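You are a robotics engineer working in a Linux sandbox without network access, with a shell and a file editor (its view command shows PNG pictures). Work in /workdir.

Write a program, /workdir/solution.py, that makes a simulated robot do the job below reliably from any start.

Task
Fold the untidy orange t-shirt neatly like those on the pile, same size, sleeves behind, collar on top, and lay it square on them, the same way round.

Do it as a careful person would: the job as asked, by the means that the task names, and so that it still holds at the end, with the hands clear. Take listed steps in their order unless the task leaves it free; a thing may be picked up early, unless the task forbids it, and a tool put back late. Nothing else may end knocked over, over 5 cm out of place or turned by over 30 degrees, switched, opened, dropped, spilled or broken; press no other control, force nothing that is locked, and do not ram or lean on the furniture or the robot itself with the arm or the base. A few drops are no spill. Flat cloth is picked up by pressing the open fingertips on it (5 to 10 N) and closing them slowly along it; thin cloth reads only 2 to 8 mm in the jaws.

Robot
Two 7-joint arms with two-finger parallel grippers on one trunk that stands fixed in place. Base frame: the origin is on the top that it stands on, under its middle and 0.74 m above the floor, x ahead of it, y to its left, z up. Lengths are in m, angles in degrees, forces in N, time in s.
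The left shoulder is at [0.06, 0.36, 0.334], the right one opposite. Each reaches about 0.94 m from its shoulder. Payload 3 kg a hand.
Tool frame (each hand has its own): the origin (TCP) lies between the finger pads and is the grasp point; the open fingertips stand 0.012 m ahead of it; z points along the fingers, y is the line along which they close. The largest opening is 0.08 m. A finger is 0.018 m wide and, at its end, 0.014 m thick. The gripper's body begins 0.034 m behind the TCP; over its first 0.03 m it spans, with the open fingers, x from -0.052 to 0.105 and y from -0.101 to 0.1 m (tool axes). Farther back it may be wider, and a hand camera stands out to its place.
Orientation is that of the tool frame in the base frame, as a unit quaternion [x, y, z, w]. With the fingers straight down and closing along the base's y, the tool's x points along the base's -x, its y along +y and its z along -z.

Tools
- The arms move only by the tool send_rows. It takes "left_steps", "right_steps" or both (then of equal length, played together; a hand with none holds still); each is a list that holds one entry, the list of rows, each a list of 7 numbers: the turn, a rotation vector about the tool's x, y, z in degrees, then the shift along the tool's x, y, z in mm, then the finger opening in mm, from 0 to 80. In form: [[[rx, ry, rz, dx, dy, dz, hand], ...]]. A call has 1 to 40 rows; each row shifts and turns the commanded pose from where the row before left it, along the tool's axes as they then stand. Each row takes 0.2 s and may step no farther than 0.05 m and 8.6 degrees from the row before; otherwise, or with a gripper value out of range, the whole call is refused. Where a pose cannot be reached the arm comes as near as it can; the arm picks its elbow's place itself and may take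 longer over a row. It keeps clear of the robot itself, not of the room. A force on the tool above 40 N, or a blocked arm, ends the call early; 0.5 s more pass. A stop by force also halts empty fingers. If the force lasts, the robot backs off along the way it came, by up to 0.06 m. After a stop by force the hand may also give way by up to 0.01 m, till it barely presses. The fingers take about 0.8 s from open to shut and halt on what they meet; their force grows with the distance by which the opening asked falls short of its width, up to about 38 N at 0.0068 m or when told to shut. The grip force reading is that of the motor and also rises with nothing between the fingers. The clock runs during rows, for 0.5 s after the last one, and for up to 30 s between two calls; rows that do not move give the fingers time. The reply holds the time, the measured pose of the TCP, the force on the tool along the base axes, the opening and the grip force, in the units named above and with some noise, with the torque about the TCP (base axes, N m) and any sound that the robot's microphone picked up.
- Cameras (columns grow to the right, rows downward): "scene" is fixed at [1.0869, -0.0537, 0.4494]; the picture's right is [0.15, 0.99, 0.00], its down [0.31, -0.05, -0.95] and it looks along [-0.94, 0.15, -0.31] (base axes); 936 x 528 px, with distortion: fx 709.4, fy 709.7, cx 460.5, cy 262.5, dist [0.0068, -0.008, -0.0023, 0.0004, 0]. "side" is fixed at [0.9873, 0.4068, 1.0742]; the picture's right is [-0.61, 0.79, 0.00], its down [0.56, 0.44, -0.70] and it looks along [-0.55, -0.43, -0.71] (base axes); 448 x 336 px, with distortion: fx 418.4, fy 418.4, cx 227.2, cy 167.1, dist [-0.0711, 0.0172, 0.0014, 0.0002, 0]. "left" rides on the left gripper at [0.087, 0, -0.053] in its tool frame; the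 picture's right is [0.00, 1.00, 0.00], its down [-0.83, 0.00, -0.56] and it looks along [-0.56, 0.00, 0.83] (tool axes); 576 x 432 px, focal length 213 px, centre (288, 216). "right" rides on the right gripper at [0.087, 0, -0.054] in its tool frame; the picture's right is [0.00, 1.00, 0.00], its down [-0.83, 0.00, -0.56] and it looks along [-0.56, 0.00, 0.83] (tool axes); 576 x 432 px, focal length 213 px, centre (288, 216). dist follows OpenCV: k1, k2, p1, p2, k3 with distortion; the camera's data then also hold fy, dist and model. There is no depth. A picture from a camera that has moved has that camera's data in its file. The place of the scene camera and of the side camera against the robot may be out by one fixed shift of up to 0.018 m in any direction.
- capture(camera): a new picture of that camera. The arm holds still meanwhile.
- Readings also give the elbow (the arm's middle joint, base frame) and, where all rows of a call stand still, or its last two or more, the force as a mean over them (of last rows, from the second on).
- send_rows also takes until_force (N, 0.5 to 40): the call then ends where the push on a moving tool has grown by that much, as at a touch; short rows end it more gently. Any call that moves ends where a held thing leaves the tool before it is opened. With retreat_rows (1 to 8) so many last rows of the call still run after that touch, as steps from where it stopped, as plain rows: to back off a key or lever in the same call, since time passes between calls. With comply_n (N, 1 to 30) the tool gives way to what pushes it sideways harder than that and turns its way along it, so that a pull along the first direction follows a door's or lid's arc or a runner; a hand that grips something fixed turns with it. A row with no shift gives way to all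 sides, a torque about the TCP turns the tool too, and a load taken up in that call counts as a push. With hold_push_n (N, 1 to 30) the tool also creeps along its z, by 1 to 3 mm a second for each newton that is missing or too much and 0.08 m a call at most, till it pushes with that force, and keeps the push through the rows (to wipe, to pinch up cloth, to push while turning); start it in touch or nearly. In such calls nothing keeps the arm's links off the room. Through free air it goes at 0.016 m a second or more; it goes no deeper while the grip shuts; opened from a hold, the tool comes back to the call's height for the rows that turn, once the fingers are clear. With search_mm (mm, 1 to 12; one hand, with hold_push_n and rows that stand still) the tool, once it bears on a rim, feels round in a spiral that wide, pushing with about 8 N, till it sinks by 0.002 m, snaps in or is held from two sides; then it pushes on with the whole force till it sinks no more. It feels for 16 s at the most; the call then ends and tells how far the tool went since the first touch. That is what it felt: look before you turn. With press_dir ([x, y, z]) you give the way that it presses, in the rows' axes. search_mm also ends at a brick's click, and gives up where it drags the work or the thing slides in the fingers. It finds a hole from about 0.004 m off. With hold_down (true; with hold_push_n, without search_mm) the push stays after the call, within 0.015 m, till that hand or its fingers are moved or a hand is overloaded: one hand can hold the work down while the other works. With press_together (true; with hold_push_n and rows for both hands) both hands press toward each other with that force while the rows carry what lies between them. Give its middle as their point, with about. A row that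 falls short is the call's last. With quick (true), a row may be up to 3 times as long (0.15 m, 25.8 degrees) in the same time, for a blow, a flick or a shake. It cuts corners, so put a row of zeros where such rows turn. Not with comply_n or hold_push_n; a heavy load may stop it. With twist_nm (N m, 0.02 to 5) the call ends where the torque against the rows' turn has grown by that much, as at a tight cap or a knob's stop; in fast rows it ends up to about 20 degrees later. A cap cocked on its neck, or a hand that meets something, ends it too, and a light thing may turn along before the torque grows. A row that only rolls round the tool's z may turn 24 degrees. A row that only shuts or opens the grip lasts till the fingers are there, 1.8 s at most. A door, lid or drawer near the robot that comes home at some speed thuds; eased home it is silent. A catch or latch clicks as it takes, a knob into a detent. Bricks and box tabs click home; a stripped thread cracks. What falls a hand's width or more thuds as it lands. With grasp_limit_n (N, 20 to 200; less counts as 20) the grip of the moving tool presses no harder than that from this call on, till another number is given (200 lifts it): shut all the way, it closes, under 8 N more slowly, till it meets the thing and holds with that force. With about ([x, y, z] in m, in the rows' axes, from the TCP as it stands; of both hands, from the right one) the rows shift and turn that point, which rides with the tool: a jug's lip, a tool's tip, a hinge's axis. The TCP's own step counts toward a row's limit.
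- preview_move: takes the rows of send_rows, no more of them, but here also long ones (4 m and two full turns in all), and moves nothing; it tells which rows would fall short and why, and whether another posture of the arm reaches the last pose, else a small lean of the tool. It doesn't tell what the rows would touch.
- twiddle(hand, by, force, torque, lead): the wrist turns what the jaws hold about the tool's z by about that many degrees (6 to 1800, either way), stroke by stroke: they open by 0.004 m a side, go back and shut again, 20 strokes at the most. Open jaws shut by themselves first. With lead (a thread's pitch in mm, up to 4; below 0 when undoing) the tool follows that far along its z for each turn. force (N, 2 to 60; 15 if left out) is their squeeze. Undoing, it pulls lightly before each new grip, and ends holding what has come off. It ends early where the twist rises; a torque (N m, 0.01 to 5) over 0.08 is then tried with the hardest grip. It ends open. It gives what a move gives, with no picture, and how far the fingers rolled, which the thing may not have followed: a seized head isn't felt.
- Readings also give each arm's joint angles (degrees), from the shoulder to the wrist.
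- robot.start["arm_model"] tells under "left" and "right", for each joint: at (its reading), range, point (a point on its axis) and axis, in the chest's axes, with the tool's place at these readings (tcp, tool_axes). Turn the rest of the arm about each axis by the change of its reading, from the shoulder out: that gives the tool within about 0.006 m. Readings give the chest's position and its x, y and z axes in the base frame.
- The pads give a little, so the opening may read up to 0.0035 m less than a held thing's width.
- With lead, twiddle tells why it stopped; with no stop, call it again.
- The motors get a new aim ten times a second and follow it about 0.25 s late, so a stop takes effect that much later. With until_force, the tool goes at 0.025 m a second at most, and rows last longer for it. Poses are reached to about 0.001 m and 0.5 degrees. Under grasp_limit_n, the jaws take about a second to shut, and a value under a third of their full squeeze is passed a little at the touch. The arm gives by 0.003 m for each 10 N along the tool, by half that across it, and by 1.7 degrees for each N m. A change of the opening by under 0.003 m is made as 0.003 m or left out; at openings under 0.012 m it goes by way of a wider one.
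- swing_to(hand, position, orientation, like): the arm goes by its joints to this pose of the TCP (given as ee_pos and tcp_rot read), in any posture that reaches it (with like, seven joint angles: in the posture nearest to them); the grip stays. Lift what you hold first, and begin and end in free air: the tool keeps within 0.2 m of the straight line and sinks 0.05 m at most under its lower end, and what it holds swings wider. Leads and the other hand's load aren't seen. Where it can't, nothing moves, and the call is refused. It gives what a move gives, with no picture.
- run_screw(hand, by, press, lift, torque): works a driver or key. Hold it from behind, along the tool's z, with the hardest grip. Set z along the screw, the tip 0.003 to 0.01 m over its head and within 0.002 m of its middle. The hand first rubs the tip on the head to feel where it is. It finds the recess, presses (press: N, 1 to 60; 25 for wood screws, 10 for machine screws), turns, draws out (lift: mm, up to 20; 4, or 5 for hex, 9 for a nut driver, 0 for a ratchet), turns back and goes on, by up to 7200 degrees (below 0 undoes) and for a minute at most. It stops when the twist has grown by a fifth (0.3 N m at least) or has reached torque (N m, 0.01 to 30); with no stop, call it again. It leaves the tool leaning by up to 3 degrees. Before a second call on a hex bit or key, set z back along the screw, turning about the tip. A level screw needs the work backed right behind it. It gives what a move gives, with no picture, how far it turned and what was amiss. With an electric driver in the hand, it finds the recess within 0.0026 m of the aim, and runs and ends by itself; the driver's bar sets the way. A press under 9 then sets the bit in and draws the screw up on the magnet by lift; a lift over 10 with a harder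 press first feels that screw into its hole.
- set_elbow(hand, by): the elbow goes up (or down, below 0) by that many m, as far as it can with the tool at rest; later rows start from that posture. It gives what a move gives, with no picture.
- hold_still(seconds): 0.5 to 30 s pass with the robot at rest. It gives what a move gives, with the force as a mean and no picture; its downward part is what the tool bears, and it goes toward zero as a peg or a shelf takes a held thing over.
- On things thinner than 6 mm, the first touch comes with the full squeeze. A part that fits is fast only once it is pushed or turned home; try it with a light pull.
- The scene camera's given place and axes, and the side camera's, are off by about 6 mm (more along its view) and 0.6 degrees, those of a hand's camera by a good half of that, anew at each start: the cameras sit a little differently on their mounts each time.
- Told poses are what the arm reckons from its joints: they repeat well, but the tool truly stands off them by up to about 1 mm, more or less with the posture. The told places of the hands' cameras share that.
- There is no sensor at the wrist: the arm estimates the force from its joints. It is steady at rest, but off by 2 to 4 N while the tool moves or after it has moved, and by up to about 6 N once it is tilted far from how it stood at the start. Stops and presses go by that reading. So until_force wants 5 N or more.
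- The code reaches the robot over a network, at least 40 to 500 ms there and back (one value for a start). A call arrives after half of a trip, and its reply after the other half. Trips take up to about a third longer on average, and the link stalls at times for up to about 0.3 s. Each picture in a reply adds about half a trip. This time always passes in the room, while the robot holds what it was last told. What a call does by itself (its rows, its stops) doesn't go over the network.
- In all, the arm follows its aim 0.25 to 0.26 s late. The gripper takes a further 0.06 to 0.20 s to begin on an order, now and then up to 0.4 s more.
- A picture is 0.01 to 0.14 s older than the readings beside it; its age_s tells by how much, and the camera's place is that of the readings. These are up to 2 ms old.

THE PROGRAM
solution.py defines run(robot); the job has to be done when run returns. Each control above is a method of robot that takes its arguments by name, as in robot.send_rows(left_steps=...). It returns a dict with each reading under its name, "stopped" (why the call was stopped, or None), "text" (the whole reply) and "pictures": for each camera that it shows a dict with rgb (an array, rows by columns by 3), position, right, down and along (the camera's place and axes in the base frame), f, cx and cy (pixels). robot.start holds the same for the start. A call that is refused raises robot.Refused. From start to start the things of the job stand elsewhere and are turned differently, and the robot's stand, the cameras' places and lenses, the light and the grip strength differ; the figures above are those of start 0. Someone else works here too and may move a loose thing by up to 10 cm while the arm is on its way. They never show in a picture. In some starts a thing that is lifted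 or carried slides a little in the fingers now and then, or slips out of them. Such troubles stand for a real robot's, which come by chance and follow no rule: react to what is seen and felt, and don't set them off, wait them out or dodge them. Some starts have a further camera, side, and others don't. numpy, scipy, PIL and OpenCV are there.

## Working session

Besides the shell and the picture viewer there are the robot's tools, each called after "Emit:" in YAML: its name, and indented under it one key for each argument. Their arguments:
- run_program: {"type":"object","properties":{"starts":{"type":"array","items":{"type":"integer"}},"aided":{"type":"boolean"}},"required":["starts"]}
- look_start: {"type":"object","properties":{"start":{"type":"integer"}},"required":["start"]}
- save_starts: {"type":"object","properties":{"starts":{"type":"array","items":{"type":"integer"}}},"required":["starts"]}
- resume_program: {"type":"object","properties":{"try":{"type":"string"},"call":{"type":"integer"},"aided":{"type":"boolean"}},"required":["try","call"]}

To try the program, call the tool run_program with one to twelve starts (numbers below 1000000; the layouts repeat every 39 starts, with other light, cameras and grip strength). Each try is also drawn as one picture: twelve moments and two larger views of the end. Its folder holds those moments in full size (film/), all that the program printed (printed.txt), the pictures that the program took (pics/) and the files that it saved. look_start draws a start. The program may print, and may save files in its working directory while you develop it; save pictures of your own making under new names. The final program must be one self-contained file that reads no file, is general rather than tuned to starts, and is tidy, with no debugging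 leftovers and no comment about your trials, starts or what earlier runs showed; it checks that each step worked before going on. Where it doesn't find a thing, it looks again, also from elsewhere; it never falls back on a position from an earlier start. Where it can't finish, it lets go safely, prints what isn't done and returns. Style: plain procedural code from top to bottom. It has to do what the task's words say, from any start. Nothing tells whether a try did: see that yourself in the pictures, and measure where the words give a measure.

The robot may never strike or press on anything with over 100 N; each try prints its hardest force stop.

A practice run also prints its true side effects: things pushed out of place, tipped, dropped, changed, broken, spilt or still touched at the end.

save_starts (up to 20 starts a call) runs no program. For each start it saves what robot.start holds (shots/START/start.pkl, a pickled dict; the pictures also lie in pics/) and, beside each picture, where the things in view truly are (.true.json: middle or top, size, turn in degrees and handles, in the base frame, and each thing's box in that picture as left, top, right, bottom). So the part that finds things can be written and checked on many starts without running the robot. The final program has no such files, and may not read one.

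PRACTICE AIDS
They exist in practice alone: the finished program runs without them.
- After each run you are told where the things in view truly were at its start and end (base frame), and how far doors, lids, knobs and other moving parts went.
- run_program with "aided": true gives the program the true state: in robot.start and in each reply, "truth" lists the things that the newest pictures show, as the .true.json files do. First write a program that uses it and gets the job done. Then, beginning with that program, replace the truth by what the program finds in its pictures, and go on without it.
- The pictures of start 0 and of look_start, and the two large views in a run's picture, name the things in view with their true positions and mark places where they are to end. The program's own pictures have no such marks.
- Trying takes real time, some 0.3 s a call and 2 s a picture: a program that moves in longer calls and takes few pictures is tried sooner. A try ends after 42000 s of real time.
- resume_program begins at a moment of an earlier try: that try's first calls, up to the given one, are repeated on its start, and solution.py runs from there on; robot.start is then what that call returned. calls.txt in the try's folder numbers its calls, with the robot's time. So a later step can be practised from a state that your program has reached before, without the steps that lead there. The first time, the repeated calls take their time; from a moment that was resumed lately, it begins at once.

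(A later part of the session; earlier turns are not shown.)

View /workdir/v/b.png

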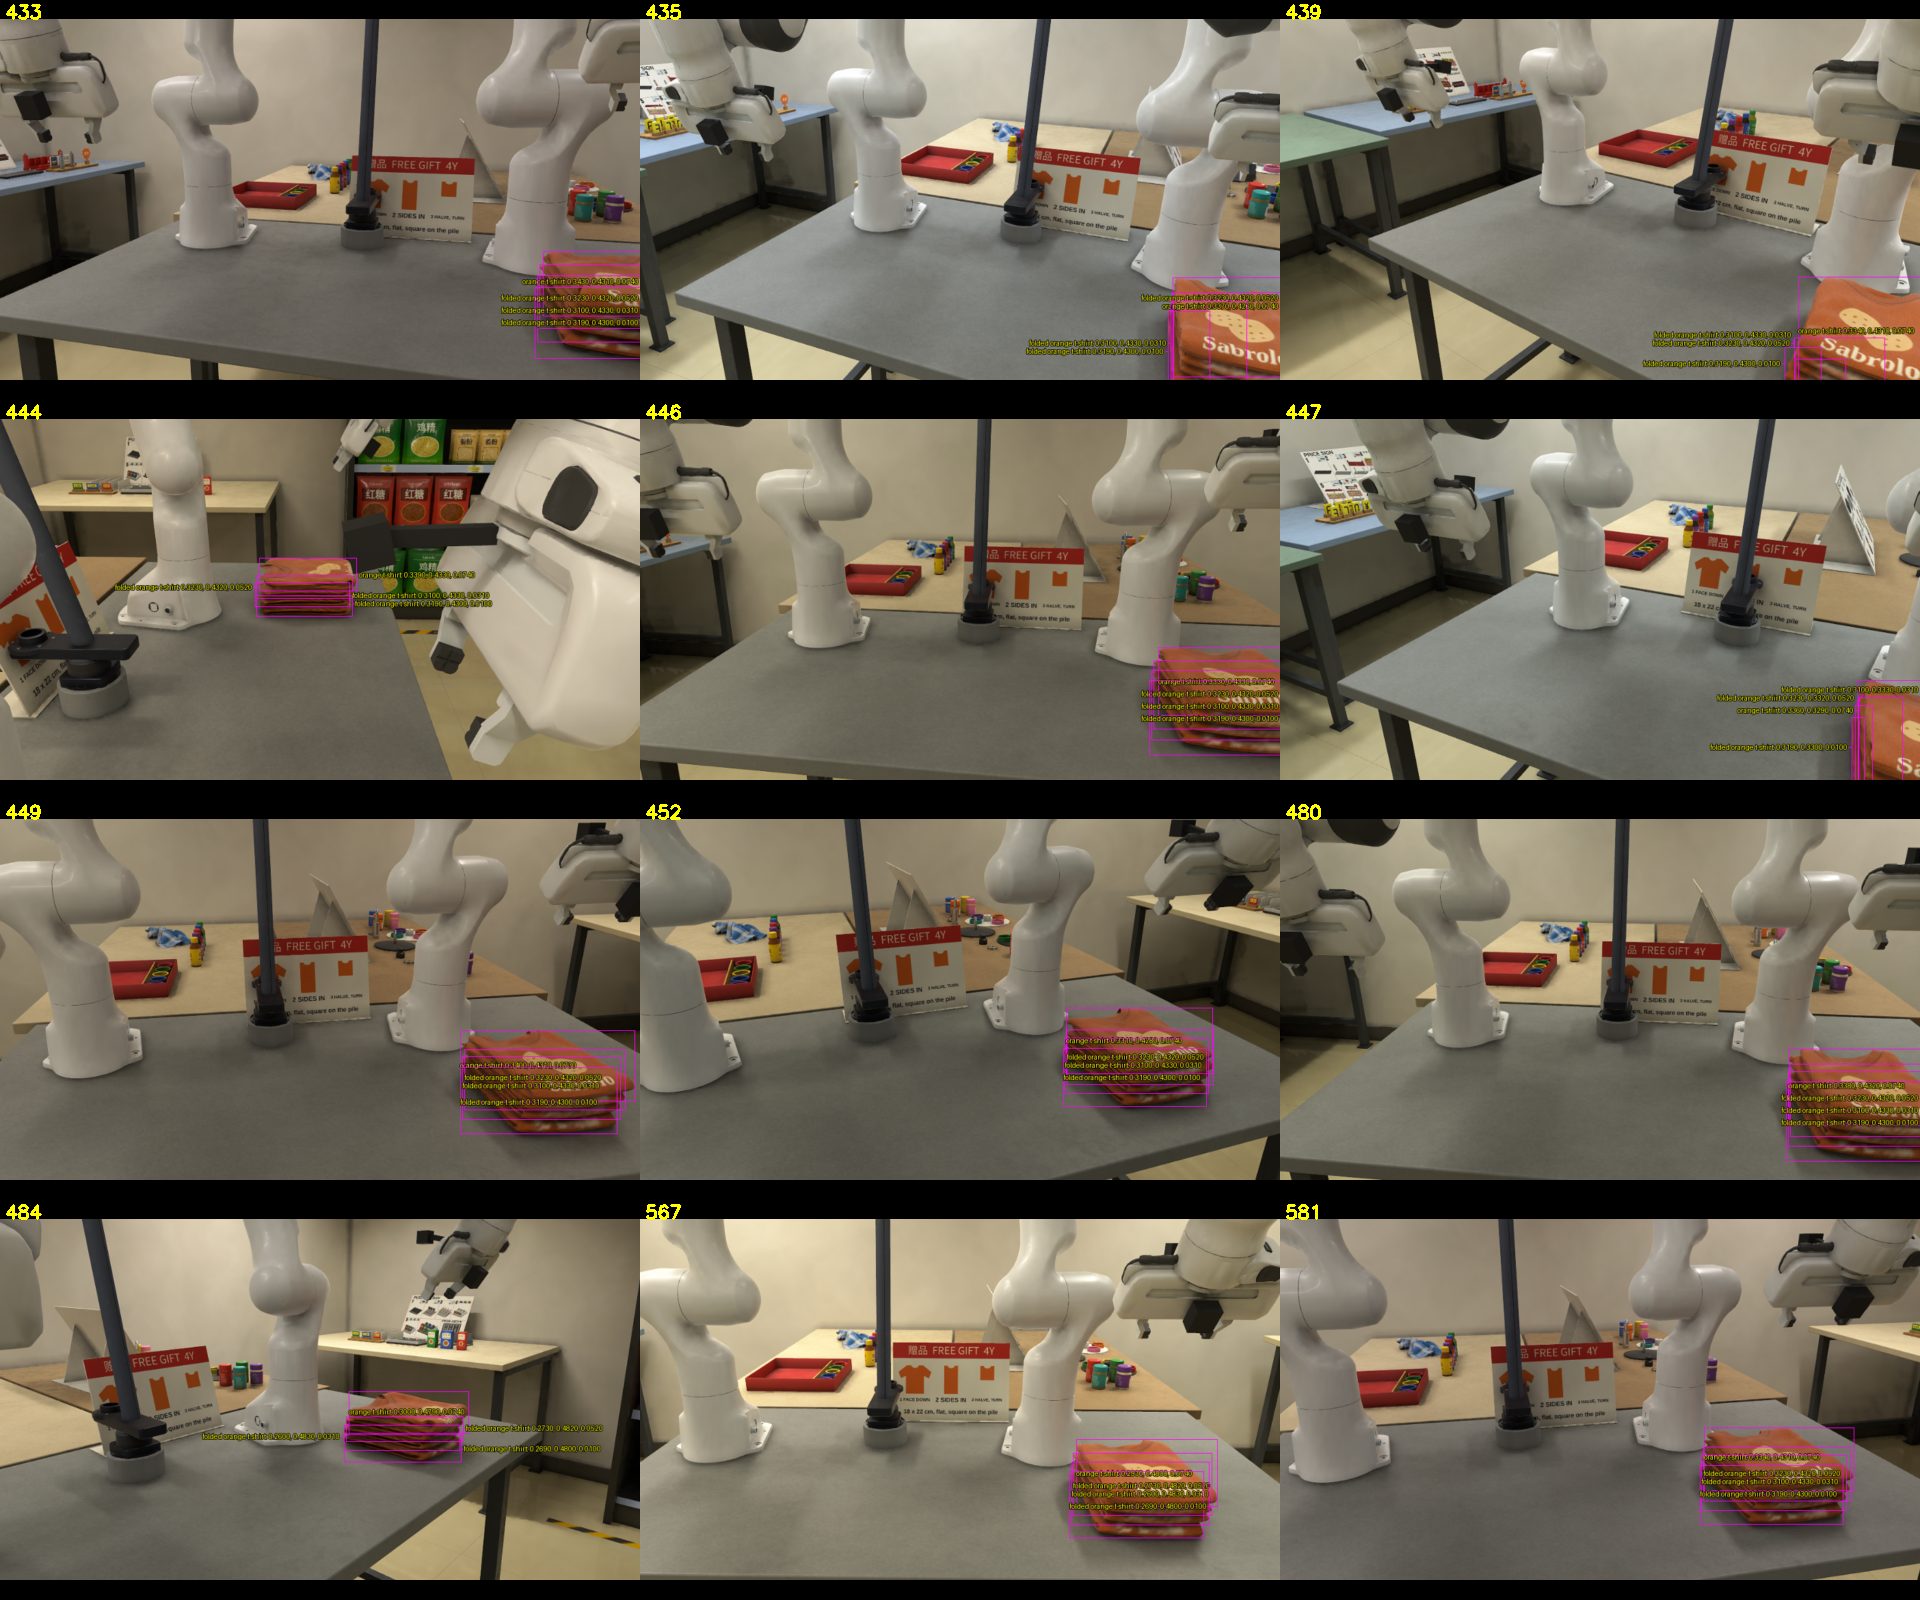

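```bash
cd /workdir; cmp solution.py keep/sol_064.py && echo same; wc -l solution.py; cat solution.py
```

```text
same
725 solution.py
"""Folds the untidy orange t-shirt like those on the pile and lays it on them.

The shirt is hung by its hem and drawn face down over the table's edge, its sleeves are stroked out,
both sides are folded in, the hem is folded to the collar, and the packet is turned over onto the pile
and patted flat.
Places on the shirt are given as s, from the hem toward the collar, and t, to the left of its middle.
"""
import cv2
import numpy as np
from scipy.optimize import least_squares
from scipy.spatial.transform import Rotation as Rot

SIDE = {"left": 1, "right": -1}
OTHER = {"left": "right", "right": "left"}
ROOM = 0.229                      # least distance from shoulder to wrist that the elbow allows with ease
CAMERA = [0.087, 0, -0.053]       # a hand's camera in its tool frame
CORNER = np.array([0.0, -0.48])   # corner of the plan views
GRID = 0.001                      # their pixel
BODY, LENGTH, SPAN = 0.32, 0.44, 0.25   # the flat shirt's width, length and reach of a sleeve from its middle
HEM = np.array([0.115, 0.007])    # the flat shirt's hem is to lie here, where both arms reach round the robot's post
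GRIP = 0.068                      # the folded shirt is held this far to each side of its middle
SLACK = 0.007                     # it is folded this much narrower than the pile, as loose folds spread
HELD = 0.0012                     # jaws that read less than this are empty
state = {}


class Trouble(Exception):
    """A step did not go as planned."""


# ---------------------------------------------------------------- geometry

def unit(v):
    return np.array(v, float) / np.linalg.norm(v)


def heading(v):
    return np.degrees(np.arctan2(v[1], v[0]))


def way_at(degrees):
    return np.array([np.cos(np.radians(degrees)), np.sin(np.radians(degrees))])


def leftward(v):
    return np.array([-v[1], v[0]])


def at(frame, s, t):
    return frame[0] + s * frame[1] + t * leftward(frame[1])


def local(frame, points):
    return (points - frame[0]) @ frame[1], (points - frame[0]) @ leftward(frame[1])


def line(points, toward):
    """The straight line through the points, as a frame that points this way."""
    fit = cv2.fitLine(points.astype(np.float32), cv2.DIST_HUBER, 0.001, 1e-5, 1e-5).ravel().astype(float)
    return fit[2:], fit[:2] * np.sign(fit[:2] @ toward)


def area(outline):
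    return cv2.contourArea((1000 * outline).astype(np.float32)) / 1e6


def centre(outline):
    m = cv2.moments((1000 * outline).astype(np.float32))
    return np.array([m["m10"], m["m01"]]) / m["m00"] / 1000


def hull(outline):
    corners = cv2.convexHull(outline.astype(np.float32))[:, 0].astype(float)
    return np.vstack([np.linspace(a, b, 1 + int(np.linalg.norm(b - a) / GRID), endpoint=False)
                      for a, b in zip(corners, np.roll(corners, -1, axis=0))])


def oblong(outline, toward, straight):
    """Frame in the middle of an outline's near end, and its width; its sides run straight for that long."""
    fits = []
    for a in heading(toward) + np.arange(-30, 30, 0.25):
        frame = np.zeros(2), way_at(a)
        s, t = local(frame, outline)
        band = t[(s > s.min() + 0.03) & (s < s.min() + straight)]
        sides = band[band < band.mean()], band[band > band.mean()]
        low, high = map(np.median, sides)
        end = s[(s < s.min() + 0.06) & (np.abs(t - (low + high) / 2) < 0.4 * (high - low))]
        if len(end):
            fits.append((sum(np.abs(v - np.median(v)).mean() for v in sides),
                         (at(frame, np.median(end), (low + high) / 2), frame[1]), high - low))
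    if not fits:
        raise Trouble("the shirt has no straight sides")
    return min(fits, key=lambda fit: fit[0])[1:]


# ---------------------------------------------------------------- moving

def down(yaw=0.0, pitch=0.0, dx=0.0, dy=0.0):
    """Fingers down at this yaw, pitched about the closing line, the wrist leant toward +x and +y."""
    return (Rot.from_rotvec([-dy, dx, 0], degrees=True) * Rot.from_euler("z", yaw, degrees=True)
            * Rot.from_quat([0, 1, 0, 0]) * Rot.from_euler("y", pitch, degrees=True))


def shoulder(hand):
    return np.array([0.06, 0.36 * SIDE[hand], 0.334])


def room(hand, p, r):
    """Distance from shoulder to wrist."""
    v = shoulder(hand) - p
    along = v @ r.apply([0, 0, 1])
    return np.hypot(np.sqrt(v @ v - along ** 2) - 0.088, along + 0.207)


def eased(hand, p, r):
    """The orientation, leant away from the shoulder as far as the elbow needs."""
    away = unit((p - shoulder(hand))[:2])
    for lean in np.arange(0, 50, 0.5):
        leant = Rot.from_rotvec([-lean * away[1], lean * away[0], 0], degrees=True) * r
        if room(hand, p, leant) >= ROOM - 0.008:
            break
    return leant


def tips(xy, height, r, opening):
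    """The pose in which the lowest corner of the fingertips stands at this height."""
    y = opening / 2000 + 0.014
    drop = -r.apply([[a, b, 0.012] for a in (-0.009, 0.009) for b in (-y, y)])[:, 2].min()
    return np.array([*xy, height + drop]), r, opening


def raised(pose, by):
    return pose[0] + [0, 0, by], pose[1], pose[2]


def measured(hand):
    return np.array(state["reply"][hand + "_ee_pos"], float), Rot.from_quat(state["reply"][hand + "_tcp_rot"])


def settle(*hands):
    """Takes the measured pose as the one that the next rows start from."""
    for h in hands:
        state["aim"][h] = (*measured(h), state["aim"][h][2])


def between(poses, goals, step, turn):
    """Evenly spaced poses, for all hands together, from poses up to goals."""
    turns = {h: (poses[h][1].inv() * g[1]).as_rotvec() for h, g in goals.items()}
    n = max(max(np.linalg.norm(g[0] - poses[h][0]) / step, np.degrees(np.linalg.norm(turns[h])) / turn)
            for h, g in goals.items())
    n = max(1, int(np.ceil(n - 1e-6)))
    return [{h: (poses[h][0] + k / n * (g[0] - poses[h][0]), poses[h][1] * Rot.from_rotvec(k / n * turns[h]), g[2])
             for h, g in goals.items()} for k in range(1, n + 1)]


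def calls(step, ways):
    """The rows that take the hands through waypoints (place, orientation, opening); None keeps a value."""
    last = {h: state["aim"][h] for h in ways}
    poses = [last]
    for k in range(len(next(iter(ways.values())))):
        goals = {}
        for h, way in ways.items():
            p, r, opening = [old if new is None else new for old, new in zip(last[h], way[k])]
            goals[h] = np.array(p, float), r, opening
        for row in between(last, goals, step[k] if isinstance(step, list) else step, 8.0):
            poses += between(poses[-1], {h: (p, eased(h, p, r), w) for h, (p, r, w) in row.items()}, 0.0495, 8.5)
        last = goals
    for first in range(0, len(poses) - 1, 40):
        part = poses[first:first + 41]
        yield part[-1], {h + "_steps": [[[*map(float, (a[h][1].inv() * b[h][1]).as_rotvec(degrees=True)),
                                          *map(float, 1000 * a[h][1].inv().apply(b[h][0] - a[h][0])), float(b[h][2])]
                                         for a, b in zip(part, part[1:])]] for h in ways}


def go(step=0.048, **ways):
    """Moves the named hands through their waypoints, by so many m a row."""
    for end, steps in calls(step, ways):
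        reply = state["reply"] = state["robot"].send_rows(**steps)
        state["aim"].update(end)
        if reply["stopped"] or "out of reach" in reply["text"]:
            settle(*ways)
            raise Trouble(reply["stopped"] or "a pose is out of reach")


def ready(**poses):
    """Swings the hands, one after the other, to these poses in free air, with the forearms turned outward."""
    for h, (p, r, opening) in poses.items():
        r = eased(h, np.array(p), r)
        swing = -SIDE[h] * heading(p - shoulder(h))
        roll = (SIDE[h] * (heading(r.apply([0, 1, 0])) - 90) + 270) % 360 - 270
        try:
            state["reply"] = state["robot"].swing_to(hand=h, position=[*map(float, p)], orientation=r.as_quat().tolist(),
                                                     like=[float(swing - 10), 5, 5, 165, -30, 0, float(swing + 25 + roll)])
            settle(h)
        except state["robot"].Refused as refusal:
            print("Going there by rows:", refusal)
            go(**{h: [(p, r, opening)]})


def reachable(**ways):
    text = state["robot"].preview_move(**next(calls(0.048, ways))[1])["text"]
    return "fall short" not in text


def holding(least=HELD):
    return all(state["reply"][h + "_width"] >= least for h in SIDE)


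# ---------------------------------------------------------------- seeing

def capture():
    return state["robot"].capture(camera="left")["pictures"]["left"]


def look(x, y, yaw=0.0, lean=0.0):
    """A picture from the left hand's camera, held high over this place, with the right hand out of its way."""
    r = down(yaw, 34, lean)
    poses = {"right": (np.array([0.45, -0.40, 0.28]), down(0, 20), 80), "left": ([x, y, 0.42] - r.apply(CAMERA), r, 80)}
    ways = {h: [pose] for h, pose in poses.items()}
    if not reachable(**ways):
        ready(**poses)
    go(**ways)
    return capture()


def lens(picture, mount):
    """Place and axes of the camera, with the error of its mount taken out."""
    axes = np.array([picture["right"], picture["down"], picture["along"]])
    return picture["position"] + mount[:3] @ axes, Rot.from_rotvec(mount[3:]).as_matrix() @ axes


def plan(picture, z):
    """The level plane at this height as seen straight from above; rows run along x and columns along y."""
    place, axes = lens(picture, state["mount"])
    x, y = np.meshgrid(CORNER[0] + GRID * np.arange(660), CORNER[1] + GRID * np.arange(1200), indexing="ij")
    rays = (np.stack([x, y, np.full_like(x, z)], -1) - place) @ axes.T
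    pixels = picture["f"] * rays[..., :2] / np.maximum(rays[..., 2:], 1e-3) + [picture["cx"] - 0.5, picture["cy"] - 0.5]
    view = cv2.remap(np.asarray(picture["rgb"]), pixels.astype(np.float32), None, cv2.INTER_LINEAR)
    return cv2.GaussianBlur(view.astype(np.float32), (0, 0), 1.2) + 2


def orange(view):
    r, g, b = cv2.split(view)
    rough = (g < 0.66 * r) & (b < 0.55 * r)
    core = cv2.erode(rough.astype(np.float32), np.ones((9, 9)))
    level = cv2.blur((r - g) * core, (61, 61)) / (cv2.blur(core, (61, 61)) + 1e-4)
    mask = (rough & (r - g > 0.55 * level)).astype(np.uint8)
    return cv2.morphologyEx(mask, cv2.MORPH_CLOSE, cv2.getStructuringElement(cv2.MORPH_ELLIPSE, (9, 9)))


def outlines(mask, least):
    """The outlines of a mask's patches over that area, largest first, in the base frame."""
    found = cv2.findContours(mask.astype(np.uint8), cv2.RETR_EXTERNAL, cv2.CHAIN_APPROX_NONE)[0]
    return sorted((c[:, 0, ::-1] * GRID + CORNER for c in found if cv2.contourArea(c) * GRID ** 2 > least),
                  key=area, reverse=True)


def filled(outline, view):
    points = np.round((outline - CORNER)[:, ::-1] / GRID).astype(np.int32)
    return cv2.fillPoly(np.zeros(view.shape[:2], np.uint8), [points], 1)


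def badge(view, outline, least):
    """The middle of the pale print on the chest, if that much of it shows inside the outline."""
    inside = cv2.erode(filled(outline, view), np.ones((7, 7))) > 0
    pale = view[..., 1] / view[..., 0]
    found = outlines(inside & (pale > np.median(pale[inside]) + 0.15), least)
    return centre(found[0]) if found else None


def pile_in(picture, z):
    """The outline of a shirt that lies folded and face up, and the middle of its print."""
    view = plan(picture, z)
    for outline in outlines(orange(view), 0.02):
        mark = badge(view, outline, 0.0025)
        if mark is not None:
            return outline, mark
    return None


def over_pile(z, *first):
    """Looks for the pile from one place after the other."""
    for x, y in (*first, (0.40, 0.42), (0.42, 0.55), (0.40, 0.22), (0.40, 0.0)):
        picture = look(x, y)
        if pile_in(picture, z):
            return picture
    raise Trouble("the pile is not in sight")


def measure_pile(picture, z):
    """The pile's frame, in the middle of its folded edge and pointing to the collar, and its measures."""
    outline, mark = pile_in(picture, z - 0.004)
    frame, width = oblong(hull(outline), centre(outline) - mark, 0.17)
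    length = local(frame, outline)[0].max()
    return {"frame": frame, "width": width, "length": length, "top": z, "mark": mark, "middle": at(frame, length / 2, 0)}


def table_edge(picture):
    """The x of the table's front edge, where the colour changes all across the view."""
    first, middle = round((0.42 - CORNER[0]) / GRID), round((picture["position"][1] - CORNER[1]) / GRID)
    view = plan(picture, 0)[first:first + 170, max(0, middle - 400):middle + 200]
    blue = np.percentile(view[..., 2] / view.sum(2), 75, axis=1)
    return 0.42 + GRID * (3 + np.argmax(np.abs(blue[6:] - blue[:-6])))


def see_shirt(z, x=0.40):
    """The outline of the shirt on the table, and whether a good part of its print shows."""
    for dx, dy in ((0, 0), (0.04, -0.05), (0, 0.12)):
        view = plan(look(x + dx, state["lane"] + dy), z)
        found = [c for c in outlines(orange(view), 0.025) if np.linalg.norm(centre(c) - state["pile"]["middle"]) > 0.17]
        if found:
            outline = min(found, key=lambda c: np.linalg.norm(centre(c) - [0.3, state["lane"]]))
            state["seen"] = outline, z
            return outline, badge(view, outline, 0.0006) is not None
    raise Trouble("the shirt is not in sight")


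def still_there(xy):
    """Whether the cloth round this place lies as it did at the last look."""
    outline, z = state["seen"]
    view = plan(capture(), z)
    turn = np.linspace(0, 2 * np.pi, 40)
    near = filled(xy + 0.05 * np.c_[np.cos(turn), np.sin(turn)], view)
    was, now = filled(outline, view) & near, orange(view) & near
    return (was & now).sum() > 0.5 * (was | now).sum()


# ---------------------------------------------------------------- handling cloth

def let_go(away=(0, 0), opening=28):
    """Opens the fingers of both hands a little and takes them this way and straight up, till clinging cloth drops off."""
    go(step=0.015, **{h: [(None, None, opening)] + [(pose[0] + [*away, z], None, None) for z in (0.015, 0.13)]
                      for h, pose in state["aim"].items()})


def back_off(inward):
    """Gives up a pinch: frees the cloth, rises clear of it and leaves toward the side that the hands came from."""
    go(step=0.015, **{h: [(p + [0, 0, 0.006], None, None), (None, None, 28), (p + [0, 0, 0.025], None, None),
                          (p + [*inward, 0.06], None, None), (p + [*inward, 0.13], None, None)]
                      for h, (p, _, _) in state["aim"].items()})


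def pinch(choices, sweeps, check, inward=(0, 0), least=HELD):
    """Pinches the cloth at the first choice of poses that the arms reach; tells whether both hands hold it.

    The hands come down from the side of inward. One that is named in sweeps moves that way while it shuts,
    so that its leading finger stands still on the cloth and the other one gathers the edge up against it.
< truncated lines 351-470 >
...          go(step=0.02, **{h: [(None, None, 30), (p + [-0.005, 0, 0.03], tipped * r, None), (p + [0.05, 0, 0.07], None, None)]
                             for h, (p, r, _) in state["aim"].items()})
            return
    raise Trouble("the hem could not be held")


def hang_and_draw(hem):
    """Lifts the pinched hem till the shirt hangs free, drapes it over the table's edge and draws it toward the robot."""
    half, edge = np.linalg.norm((state["aim"]["left"][0] - state["aim"]["right"][0])[:2]) / 2, state["edge"]
    near = 0.145 if edge > 0.5 else 0.137
    lane = HEM, unit([0.44, state["lane"]] - HEM)

    def hold(x, z, slope=0.0, yaw=0.0, lean=0.0):
        """The hem across the lane; with a slope its left end is lower, so that the left sleeve swings out."""
        middle = at(lane, (x - HEM[0]) / lane[1][0], 0), way_at(heading(lane[1]) + yaw)
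        return {h: (np.array([*at(middle, 0, sign * half), z - sign * slope]),
                    down(heading(middle[1]) - 90 * sign, 0, lean, -0.55 * sign * lean), 0) for h, sign in SIDE.items()}

    shift = 0.02 * leftward(hem[1])
    shifts = {"right": shift, "left": (shift[0], min(0, shift[1]))}   # the left hand keeps off its arm's base
    lifted = {h: (p + [*shifts[h], 0.045], r, 0) for h, (p, r, _) in state["aim"].items()}
    return carry([(0.02, lifted)],
                 [(0.035, hold(0.37, 0.28, 0.045)), (0.03, hold(0.40, 0.50, 0.045))],
                 [(0.03, hold(edge + 0.055, 0.50, 0.045)), (0.04, hold(edge + 0.055, 0.33, 0.045)),
                  (0.03, hold(edge - 0.17, 0.27, 0.045)), (0.03, hold(near + 0.10, 0.195, 0, -3)),
                  (0.03, hold(near + 0.033, 0.093, 0, -3, 12)), (0.03, hold(near + 0.015, 0.03, 0, -3, 18)),
                  (0.01, hold(near, 0.024, 0, -3, 20))])


def cuff_tip(outline, frame, sign):
    """s and |t| of the outermost corner of the sleeve on this side."""
    s, t = local(frame, outline)
    k = np.argmax(np.where((s > 0.26) & (s < 0.38), 0.1 * s + sign * t, -1))
    return np.array([s[k], sign * t[k]])


def see_flat():
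    """Outline and frame of the shirt, which must lie open and face down."""
    outline, face_up = see_shirt(0.003)
    frame, width = oblong(outline, [1, 0], 0.21)
    length = local(frame, outline)[0].max()
    if face_up or abs(width - BODY) > 0.035 or length < min(LENGTH, state["edge"] - frame[0][0]) - 0.035:
        raise Trouble("the shirt does not lie open and face down")
    left, right = (cuff_tip(outline, frame, sign) for sign in (1, -1))
    if left[1] + right[1] > 2 * SPAN - 0.004:
        frame = frame[0], unit(at(frame, left[0], (left[1] - right[1]) / 2) - frame[0])
    return outline, frame


def smooth_sleeves():
    """Strokes out a sleeve that is turned over or pleated, while the other hand holds the shirt down."""
    pile = state["pile"]
    for attempt, stroke in enumerate(((0.06, 0.005, 0.003), (0.10, 0.004, 0.002), None)):
        outline, frame = see_flat()
        short = [h for h in ("right", "left") if cuff_tip(outline, frame, SIDE[h])[1] < SPAN - 0.012]
        if not short or not stroke:
            return outline, frame
        a, (begin, high, low) = heading(frame[1]), stroke
        for hand in short:
            sign, other = SIDE[hand], OTHER[hand]
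            reach = SPAN + 0.005
            if hand == "left":
                reach = min(reach, pile["middle"][1] - pile["width"] / 2 - 0.025 - at(frame, 0.3, 0)[1])
            hold = tips(at(frame, 0.32, -sign * 0.09), 0, down(a + sign * 90), 50)
            first, middle, last = (tips(at(frame, s, sign * t), z, down(a - sign * 90, pitch), 50) for s, t, z, pitch in
                                   ((0.315, begin, high, 10), (0.295, 0.18, low, 20), (0.275, reach, low, 28)))
            both = {other: hold, hand: first}
            go(step=[0.048, 0.03], **{h: [raised(pose, 0.07), raised(pose, 0.022)] for h, pose in both.items()})
            settle(*SIDE)
            go(step=[0.009, 0.003], **{h: [raised(pose, 0.005), pose] for h, pose in both.items()})
            go(step=[0.018, 0.015, 0.025, 0.048], **{hand: [middle, last, raised(last, 0.025), raised(last, 0.09)],
                                                     other: [hold, hold, raised(hold, 0.025), raised(hold, 0.07)]})


def see_half():
    """Outline and frame of the shirt with its right side folded in; the frame's axis is that of the strip to be."""
    outline = see_shirt(0.004)[0]
    frame, width = oblong(outline, [1, 0], 0.21)
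    s, t = local(frame, outline)
    side = outline[(s > 0.02) & (s < min(0.38, state["edge"] - frame[0][0])) & (t < 0)]
    fold = line(side, frame[1])
    if abs(width - (BODY + state["strip"]) / 2) > 0.035 or np.abs(local(fold, side)[1]).max() > 0.03:
        raise Trouble("the right side is not folded in straight")
    return outline, (at(fold, local(fold, frame[0])[0], state["strip"] / 2), fold[1])


def fold_side(near, see, turn, spare):
    """Folds one side in: the hand on that side takes the cuff, the other one the side seam by the hem.

    The hand at the cuff is turned by so many degrees, to be clear of what lies beside it, and ends turned
    the other way, as the cuff does. It stops short of the cuff's mirror image by spare, which the bend takes up.
    """
    sign, far = SIDE[near], OTHER[near]
    for attempt in range(4):
        outline, frame = see()
        a, across = heading(frame[1]), sign * leftward(frame[1])
        s, t = local(frame, outline)
        seam = np.median(sign * t[(s > 0.03) & (s < 0.1) & (sign * t > 0)]) - 0.008 - 0.002 * attempt
        cuff = cuff_tip(outline, frame, sign) - 0.003 * (1 + attempt)
        go(**{near: [([*at(frame, 0.36, sign * 0.26), 0.2], down(a, 30), 30)],
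              far: [([*at(frame, 0.2, -sign * 0.08), 0.2], down(a + sign * 110), 30)]})
        choices = [{near: tips(at(frame, cuff[0], sign * cuff[1]), 0.0012, down(a - sign * turn, 30), 28 + 6 * attempt),
                    far: tips(at(frame, up, sign * seam), 0.0012, down(a + sign * 179, -lean), 36 + 4 * attempt)}
                   for up, lean in ((0.04, 0), (0.055, 0), (0.07, 0), (0.075, 15), (0.085, 28), (0.11, 28))]
        done = pinch(choices[attempt:], {near: way_at(a - sign * (90 + turn)), far: -across}, attempt < 3)
        if done:
            arc = []
            for q in np.linspace(0, np.pi, 13)[1:]:
                share, poses = (1 - np.cos(q)) / 2, {}
                for h, less, twist in ((near, spare, 2 * sign * turn), (far, 0, 0)):
                    p, r, _ = state["aim"][h]
                    flap = sign * local(frame, p[:2])[1] - state["strip"] / 2
                    place = [*(p[:2] - across * share * (2 * flap - less)), 0.014 + 0.018 * share + 0.8 * flap * np.sin(q)]
                    poses[h] = np.array(place), Rot.from_euler("z", twist * share, degrees=True) * r, 0
                arc.append((0.048, poses))
            done = carry(arc)
        if done:
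            let_go(opening=26)
        go(**{near: [([*at(frame, 0.36, sign * 0.15), 0.2], down(a, 30), 80)],
              far: [([*at(frame, 0.22, -sign * 0.12), 0.2], down(a + sign * 110), 80)]})
        if done:
            return
    raise Trouble(f"the {near} side could not be held")


def fold_right():
    fold_side("right", smooth_sleeves, 0, 0.024)


def fold_left():
    fold_side("left", see_half, 30, 0.008)


def halve():
    """Folds the hem up to the collar. The hands are toed in as far as their rear ends need to clear the robot's post."""
    for attempt in range(4):
        outline = see_shirt(0.006)[0]
        frame, width = oblong(outline, [1, 0], 0.34)
        s, t = local(frame, outline)
        if abs(width - state["strip"]) > 0.035 or np.abs(t).max() > width / 2 + 0.04 or s.max() < 0.33:
            raise Trouble("the sides are not folded in evenly")
        a, along = heading(frame[1]), frame[1]
        inset, opening, half = 0.008 + 0.007 * attempt, 36 + 12 * attempt, max(GRIP, width / 2 - 0.02)
        choices = [{h: tips(at(frame, inset + deeper, sign * (half + toe / 2000)), 0.002, down(a - sign * (90 + toe)), opening)
                    for h, sign in SIDE.items()}
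                   for toe, deeper in ((2, 0), (6, 0), (10, 0), (12, 0.007), (12, 0.015), (12, 0.03))]
        ready(**{h: ([*at(frame, 0.2, sign * 0.14), 0.18], down(a - sign * 90), opening) for h, sign in SIDE.items()})
        if not pinch(choices[attempt:], dict.fromkeys(SIDE, along), attempt < 3, inward=0.06 * along):
            continue
        travel = 2 * (LENGTH - state["pile"]["length"] - local(frame, state["aim"]["left"][0][:2])[0]) - 0.036
        arc = []
        for q in np.linspace(0, np.pi, 18)[1:]:
            share = (1 - np.cos(q)) / 2
            height = 0.017 + 0.025 * share + 0.14 * np.sin(q)
            tipped = Rot.from_euler("y", 5 * np.sin(q) - 15 * share ** 4, degrees=True)
            arc.append((0.048, {h: (np.array([*(p[:2] + share * travel * along), height]), tipped * r, 0)
                                for h, (p, r, _) in state["aim"].items()}))
        if carry(arc[:4], arc[4:], inward=0.06 * along):
            let_go(0.01 * along, 30)
            return
    raise Trouble("the hem could not be held")


def stack():
    """Pinches the packet at its folded edge, so deep that its halves can't skew, and turns it over onto the pile."""
    for attempt in range(4):
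        top = state["pile"]["top"]
        state["pile"] = measure_pile(over_pile(top, state["pile"]["middle"] + [0.03, 0]), top)
        outline = see_shirt(0.014, 0.42)[0]
        frame, width = oblong(outline, [1, 0], 0.14)
        s, t = local(frame, outline)
        if s.max() > state["pile"]["length"] + 0.05 or np.ptp(t) > state["pile"]["width"] + 0.06:
            raise Trouble("the shirt is not folded in half")
        a, inset, opening = heading(frame[1]), 0.020 + 0.002 * attempt, 56 + 4 * attempt
        choices = [{h: tips(at(frame, inset, sign * GRIP), 0.002, down(a - sign * 90, sign - 6 - more, -5), opening)
                    for h, sign in SIDE.items()} for more in (0, 4, 8)]
        ready(**{h: raised(pose, 0.06) for h, pose in choices[0].items()})
        if pinch(choices, {}, attempt < 3, least=0.004 if attempt < 2 else HELD) and lay(frame, inset + opening / 2000):
            return
    raise Trouble("the folded shirt could not be held")


def lay(frame, bite):
    """Hangs the packet over the pile's collar and draws it out to the pile's folded edge; tells whether it got there.

    bite is the length of it that the fingers have gathered up.
    """
    pile = state["pile"]
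    outward, top, half = -pile["frame"][1], pile["top"], GRIP + 0.002
    lean, shift = (50, 0) if pile["middle"][0] > 0.3 else (65, -0.010)
    back, end, pitch = 0.214 + shift, bite - 0.012 + shift, {"left": -8, "right": -32}

    def over(s, z, tilt, share):
        return {h: (np.array([*at(pile["frame"], s, -sign * half), top + z]),
                    down(heading(outward) - sign * 90, pitch[h] * share, *(tilt * outward)), 0) for h, sign in SIDE.items()}

    lifted = {h: (np.array([*at(frame, 0.03, sign * GRIP), 0.08]), state["aim"][h][1], 0) for h, sign in SIDE.items()}
    hung = {h: (np.array([*at(frame, 0.10, 0.04 + sign * half), top + 0.265]), down(heading(frame[1]) - sign * 90, pitch[h] / 2), 0)
            for h, sign in SIDE.items()}
    if not carry([(0.02, lifted)], [(0.03, hung), (0.035, over(0.065, 0.265, 30, 0.7)), (0.03, over(back, 0.255, lean, 0.7))]):
        return False
    path = over(back, 0.226 - bite, lean, 0.7), over((back + end) / 2 - 0.012, 0.117, lean / 2 + 15, 0.85), over(end, 0.04, 30, 1)
    go(step=[0.015, 0.02, 0.02], **{h: [poses[h] for poses in path] for h in SIDE})
    path = over(end, 0.04, 30, 1), over(end - 0.025, 0.06, 30, 1), over(end - 0.03, 0.145, 30, 1)
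    go(step=0.015, **{h: [(*poses[h][:2], 36) for poses in path] for h in SIDE})
    go(right=[([0.45, 0.0, 0.28], down(45, 10), 80)])
    return True


def pat_flat():
    """Pats the shirt down on the pile, row by row from the collar to the folded edge."""
    pile = state["pile"]
    places = [at(pile["frame"], s, t * (-1) ** k) for k, s in enumerate((0.145, 0.105, 0.065, 0.025)) for t in (-0.045, 0, 0.045)]
    upright = down(heading(-pile["frame"][1]), 20)
    presses = [tips(xy, pile["top"] + 0.013, eased("left", np.array([*xy, pile["top"] + 0.05]), upright), 30) for xy in places]
    go(left=[raised(state["aim"]["left"], 0.01), raised(presses[0], 0.09)])
    go(step=[0.04, 0.012, 0.012, 0.03] * len(presses),
       left=[raised(press, z) for press in presses for z in (0.033, 0, 0, 0.03)])
    go(left=[raised(presses[-1], 0.12)])


def inspect():
    """Makes sure that the pile has grown by a shirt that lies face up, with the size and edges of the others."""
    pile = state["pile"]
    z = pile["top"] + 0.02
    pictures = [over_pile(z, pile["middle"] + shift) for shift in ([0.03, -0.16], [0.03, 0])]
    (_, before), (outline, mark) = (pile_in(picture, z) for picture in pictures)
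    base = (np.array(pictures[1]["position"]) - pictures[0]["position"])[:2]
    grown = 0.02 + (pictures[1]["position"][2] - z) * ((before - mark) @ base) / max(base @ base, 1e-4)
    if grown < 0.01:
        raise Trouble("the pile is no higher than before")
    s, t = local(pile["frame"], outline)
    if max(abs(np.ptp(s) - pile["length"]), abs(np.ptp(t) - pile["width"])) > 0.025:
        raise Trouble(f"the shirt measures {100 * np.ptp(t):.1f} by {100 * np.ptp(s):.1f} cm, unlike the others")
    beyond = max(-s.min(), s.max() - pile["length"], np.abs(t).max() - pile["width"] / 2)
    along, aside = local((pile["mark"], pile["frame"][1]), mark)
    if beyond > 0.025 or abs(aside) > 0.025 or not -0.02 < along < 0.04:
        raise Trouble(f"the shirt stands out by {100 * beyond:.1f} cm and its print is {100 * np.hypot(along, aside):.1f} cm off")


def run(robot):
    state.update(robot=robot, reply=robot.start, mount=np.zeros(6), aim={})
    for h in SIDE:
        state["aim"][h] = (*measured(h), round(1000 * robot.start[h + "_width"]))
    steps = [(survey, "measure the pile"), (spread, "spread the shirt"), (fold_right, "fold in its right side"),
             (fold_left, "fold in its left side"), (halve, "halve it"), (stack, "lay it on the pile"),
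             (pat_flat, "pat it flat"), (inspect, "make it square with the pile")]
    for k, (step, _) in enumerate(steps):
        try:
            step()
        except Exception as trouble:   # a shape that the geometry can't cope with also ends with the hands clear
            print(f"Not done: {', '.join(what for _, what in steps[k:])} ({trouble}).")
            try:
                settle(*SIDE)
                let_go(opening=50)
            except (Trouble, robot.Refused) as other:
                print("The hands could not be lifted clear:", other)
            return
    print("The shirt lies folded on the pile.")
```

```bash
cd /workdir; sed -n 345,475p solution.py
```

```text
    The hands come down from the side of inward. One that is named in sweeps moves that way while it shuts,
    so that its leading finger stands still on the cloth and the other one gathers the edge up against it.
    """
    side = np.array([*inward, 0])
    for grips in choices:
        ways = {h: [(p + side + [0, 0, 0.06], r, w)] + [raised((p, r, w), z) for z in (0.022, 0.005, 0)]
                for h, (p, r, w) in grips.items()}
        if reachable(**{h: way + [(way[-1][0] - 0.1 * side, None, None)] for h, way in ways.items()}):
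            break
    else:
        raise Trouble("the cloth is out of reach")
    try:
        go(**{h: way[:1] for h, way in ways.items()})
        if check and not still_there(grips["left"][0][:2]):
            print("The cloth has moved; looking again.")
            return False
        go(step=0.03, **{h: way[1:2] for h, way in ways.items()})
        settle(*SIDE)
        go(step=[0.009, 0.0025], **{h: way[2:] for h, way in ways.items()})
        shut = {}
        for h, (p, _, opening) in grips.items():
            p = p + [0, 0, 0.0003 * max(0, state["reply"][h + "_ft_force"][2] - 9)]
            sweep = np.array([*sweeps.get(h, (0, 0)), 0]) * opening / 2000
            shut[h] = [(p + sweep * (q - 0.2), None, opening * max(0, 1 - q))
                       for q in ((0.2, 0.4, 0.6, 0.8, 1, 1.2, 1.2) if sweeps else (1,))]
        go(**shut)
        if holding(least):
            return True
        print("Too little cloth in the fingers; pinching again.")
    except Trouble as trouble:
        print("Pinching again:", trouble)
    back_off(inward)
    return False


def carry(*legs, inward=(0, 0)):
    """Takes pinched cloth along legs, each a list of (m a row, poses of both hands); tells whether it arrived.

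    The hold is checked after every leg. If a hand has lost it, the cloth is laid back where it was.
    """
    path = [{h: raised(pose, 0.004) for h, pose in state["aim"].items()}]
    for leg in legs:
        done = len(path) - 1
        path += [poses for _, poses in leg]
        try:
            go(step=[step for step, _ in leg], **{h: [poses[h] for _, poses in leg] for h in SIDE})
            if holding():
                continue
            print("The cloth slipped from the fingers; laying it back.")
        except Trouble as trouble:
            print("Laying the cloth back:", trouble)
        done += np.argmin([np.linalg.norm(poses["left"][0] - measured("left")[0]) for poses in path[done:]])
        go(step=0.035, **{h: [poses[h] for poses in path[:max(1, done)][::-1]] for h in SIDE})
        back_off(inward)
        return False
    return True


# ---------------------------------------------------------------- the steps

def survey():
    """Finds the pile and the table's edge. The pile's print, seen from four sides, also trues the camera."""
    for _ in range(3):
        first = over_pile(0.055)
        mark = pile_in(first, 0.055)[1]
        sights = []
        for picture in [first] + [look(mark[0] + dx, mark[1] + dy, yaw, lean) for dx, dy, yaw, lean in
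                                  ((0.02, -0.02, 70, 0), (0.14, -0.04, 0, 25), (0, -0.16, -80, 0))]:
            found = pile_in(picture, 0.055)
            if found:
                place, axes = lens(picture, state["mount"])
                sights.append((picture, unit(axes @ ([*found[1], 0.055] - place))))

        def misses(x):
            errors = [x[:3] / 0.004, x[3:6] / 0.006]
            for picture, ray in sights:
                place, axes = lens(picture, x[:6])
                errors.append(np.cross(ray @ axes, x[6:] - place) / 0.0005)
            return np.concatenate(errors)

        fit = least_squares(misses, [0] * 6 + [*mark, 0.055], x_scale=0.001)
        if len(sights) >= 3 and fit.cost < 30:
            state["mount"] = fit.x[:6]
            state["pile"] = measure_pile(first, fit.x[8])
            state["edge"] = table_edge(first)
            state["strip"] = state["pile"]["width"] - SLACK
            state["lane"] = min(0.0, state["pile"]["middle"][1] - 0.405)
            return
    raise Trouble("the pile could not be measured")


def hem_of_untidy(outline):
    """A frame along the hem, from the corner at the tip of the diagonal fold to the one that lies on the chest."""
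    tip = outline[np.argmax(np.linalg.norm(outline - centre(outline), axis=1))]
    inward = unit(centre(outline) - tip)
    far = np.linalg.norm(outline - tip, axis=1)
    sides = [(sign * local((tip, inward), outline)[1] > 0) & (far > 0.04) for sign in (1, -1)]
    sides.sort(key=lambda side: np.sum(np.abs(local(line(outline[side & (far < 0.17)], inward), outline)[1]) < 0.005))
    seam, fold = line(outline[sides[0] & (far < 0.17)], inward), line(outline[sides[1] & (far < 0.33)], inward)
    corner = at(fold, -local(seam, fold[0])[1] / (fold[1] @ leftward(seam[1])), 0)
    hem = leftward(seam[1]) * np.sign(leftward(seam[1]) @ fold[1])
    if not 0.2 < seam[1] @ fold[1] < 0.75 or np.linalg.norm(corner - tip) > 0.04:
        raise Trouble("the corners of the hem can't be made out")
    return corner, 2 * (hem @ fold[1]) * fold[1] - hem


def spread():
    """Hangs the shirt by the corners of its hem and draws it face down over the table's edge."""
    for attempt in range(4):
        hem = hem_of_untidy(see_shirt(0.008, 0.36)[0])
        corner, tip = at(hem, BODY - 0.0175, -0.002), at(hem, 0.008, -0.004)
        a = heading(hem[1])
        sweep = way_at(a + 125)
        yaw = np.clip(heading(tip - shoulder("left")[:2]), a - 20, a + 20)
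        tilt = next((t for t in range(60) if room("left", np.array([*tip, 0.016]), down(yaw, t)) >= ROOM), 60)
        ready(left=([0.40, 0.25, 0.22], down(yaw * 0.7, tilt * 0.5), 40), right=([0.42, -0.20, 0.22], down(a + 180), 27))
        choices = [{"right": tips(corner - 0.0135 * sweep, 0.0045, down(a + 215), 27),
                    "left": tips(tip + along * hem[1], 0.0018, down(yaw, tilt + more), 40)}
                   for more, along in ((0, 0), (5, 0.002), (8, 0.007), (11, 0.010), (13, 0.015), (15, 0.020))]
        if pinch(choices[attempt:], {"right": sweep}, attempt < 3, inward=(0.02, -0.02)) and hang_and_draw(hem):
            tipped = Rot.from_rotvec([0, 8, 0], degrees=True)
            go(step=0.02, **{h: [(None, None, 30), (p + [-0.005, 0, 0.03], tipped * r, None), (p + [0.05, 0, 0.07], None, None)]
                             for h, (p, r, _) in state["aim"].items()})
            return
    raise Trouble("the hem could not be held")


def hang_and_draw(hem):
    """Lifts the pinched hem till the shirt hangs free, drapes it over the table's edge and draws it toward the robot."""
    half, edge = np.linalg.norm((state["aim"]["left"][0] - state["aim"]["right"][0])[:2]) / 2, state["edge"]
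```

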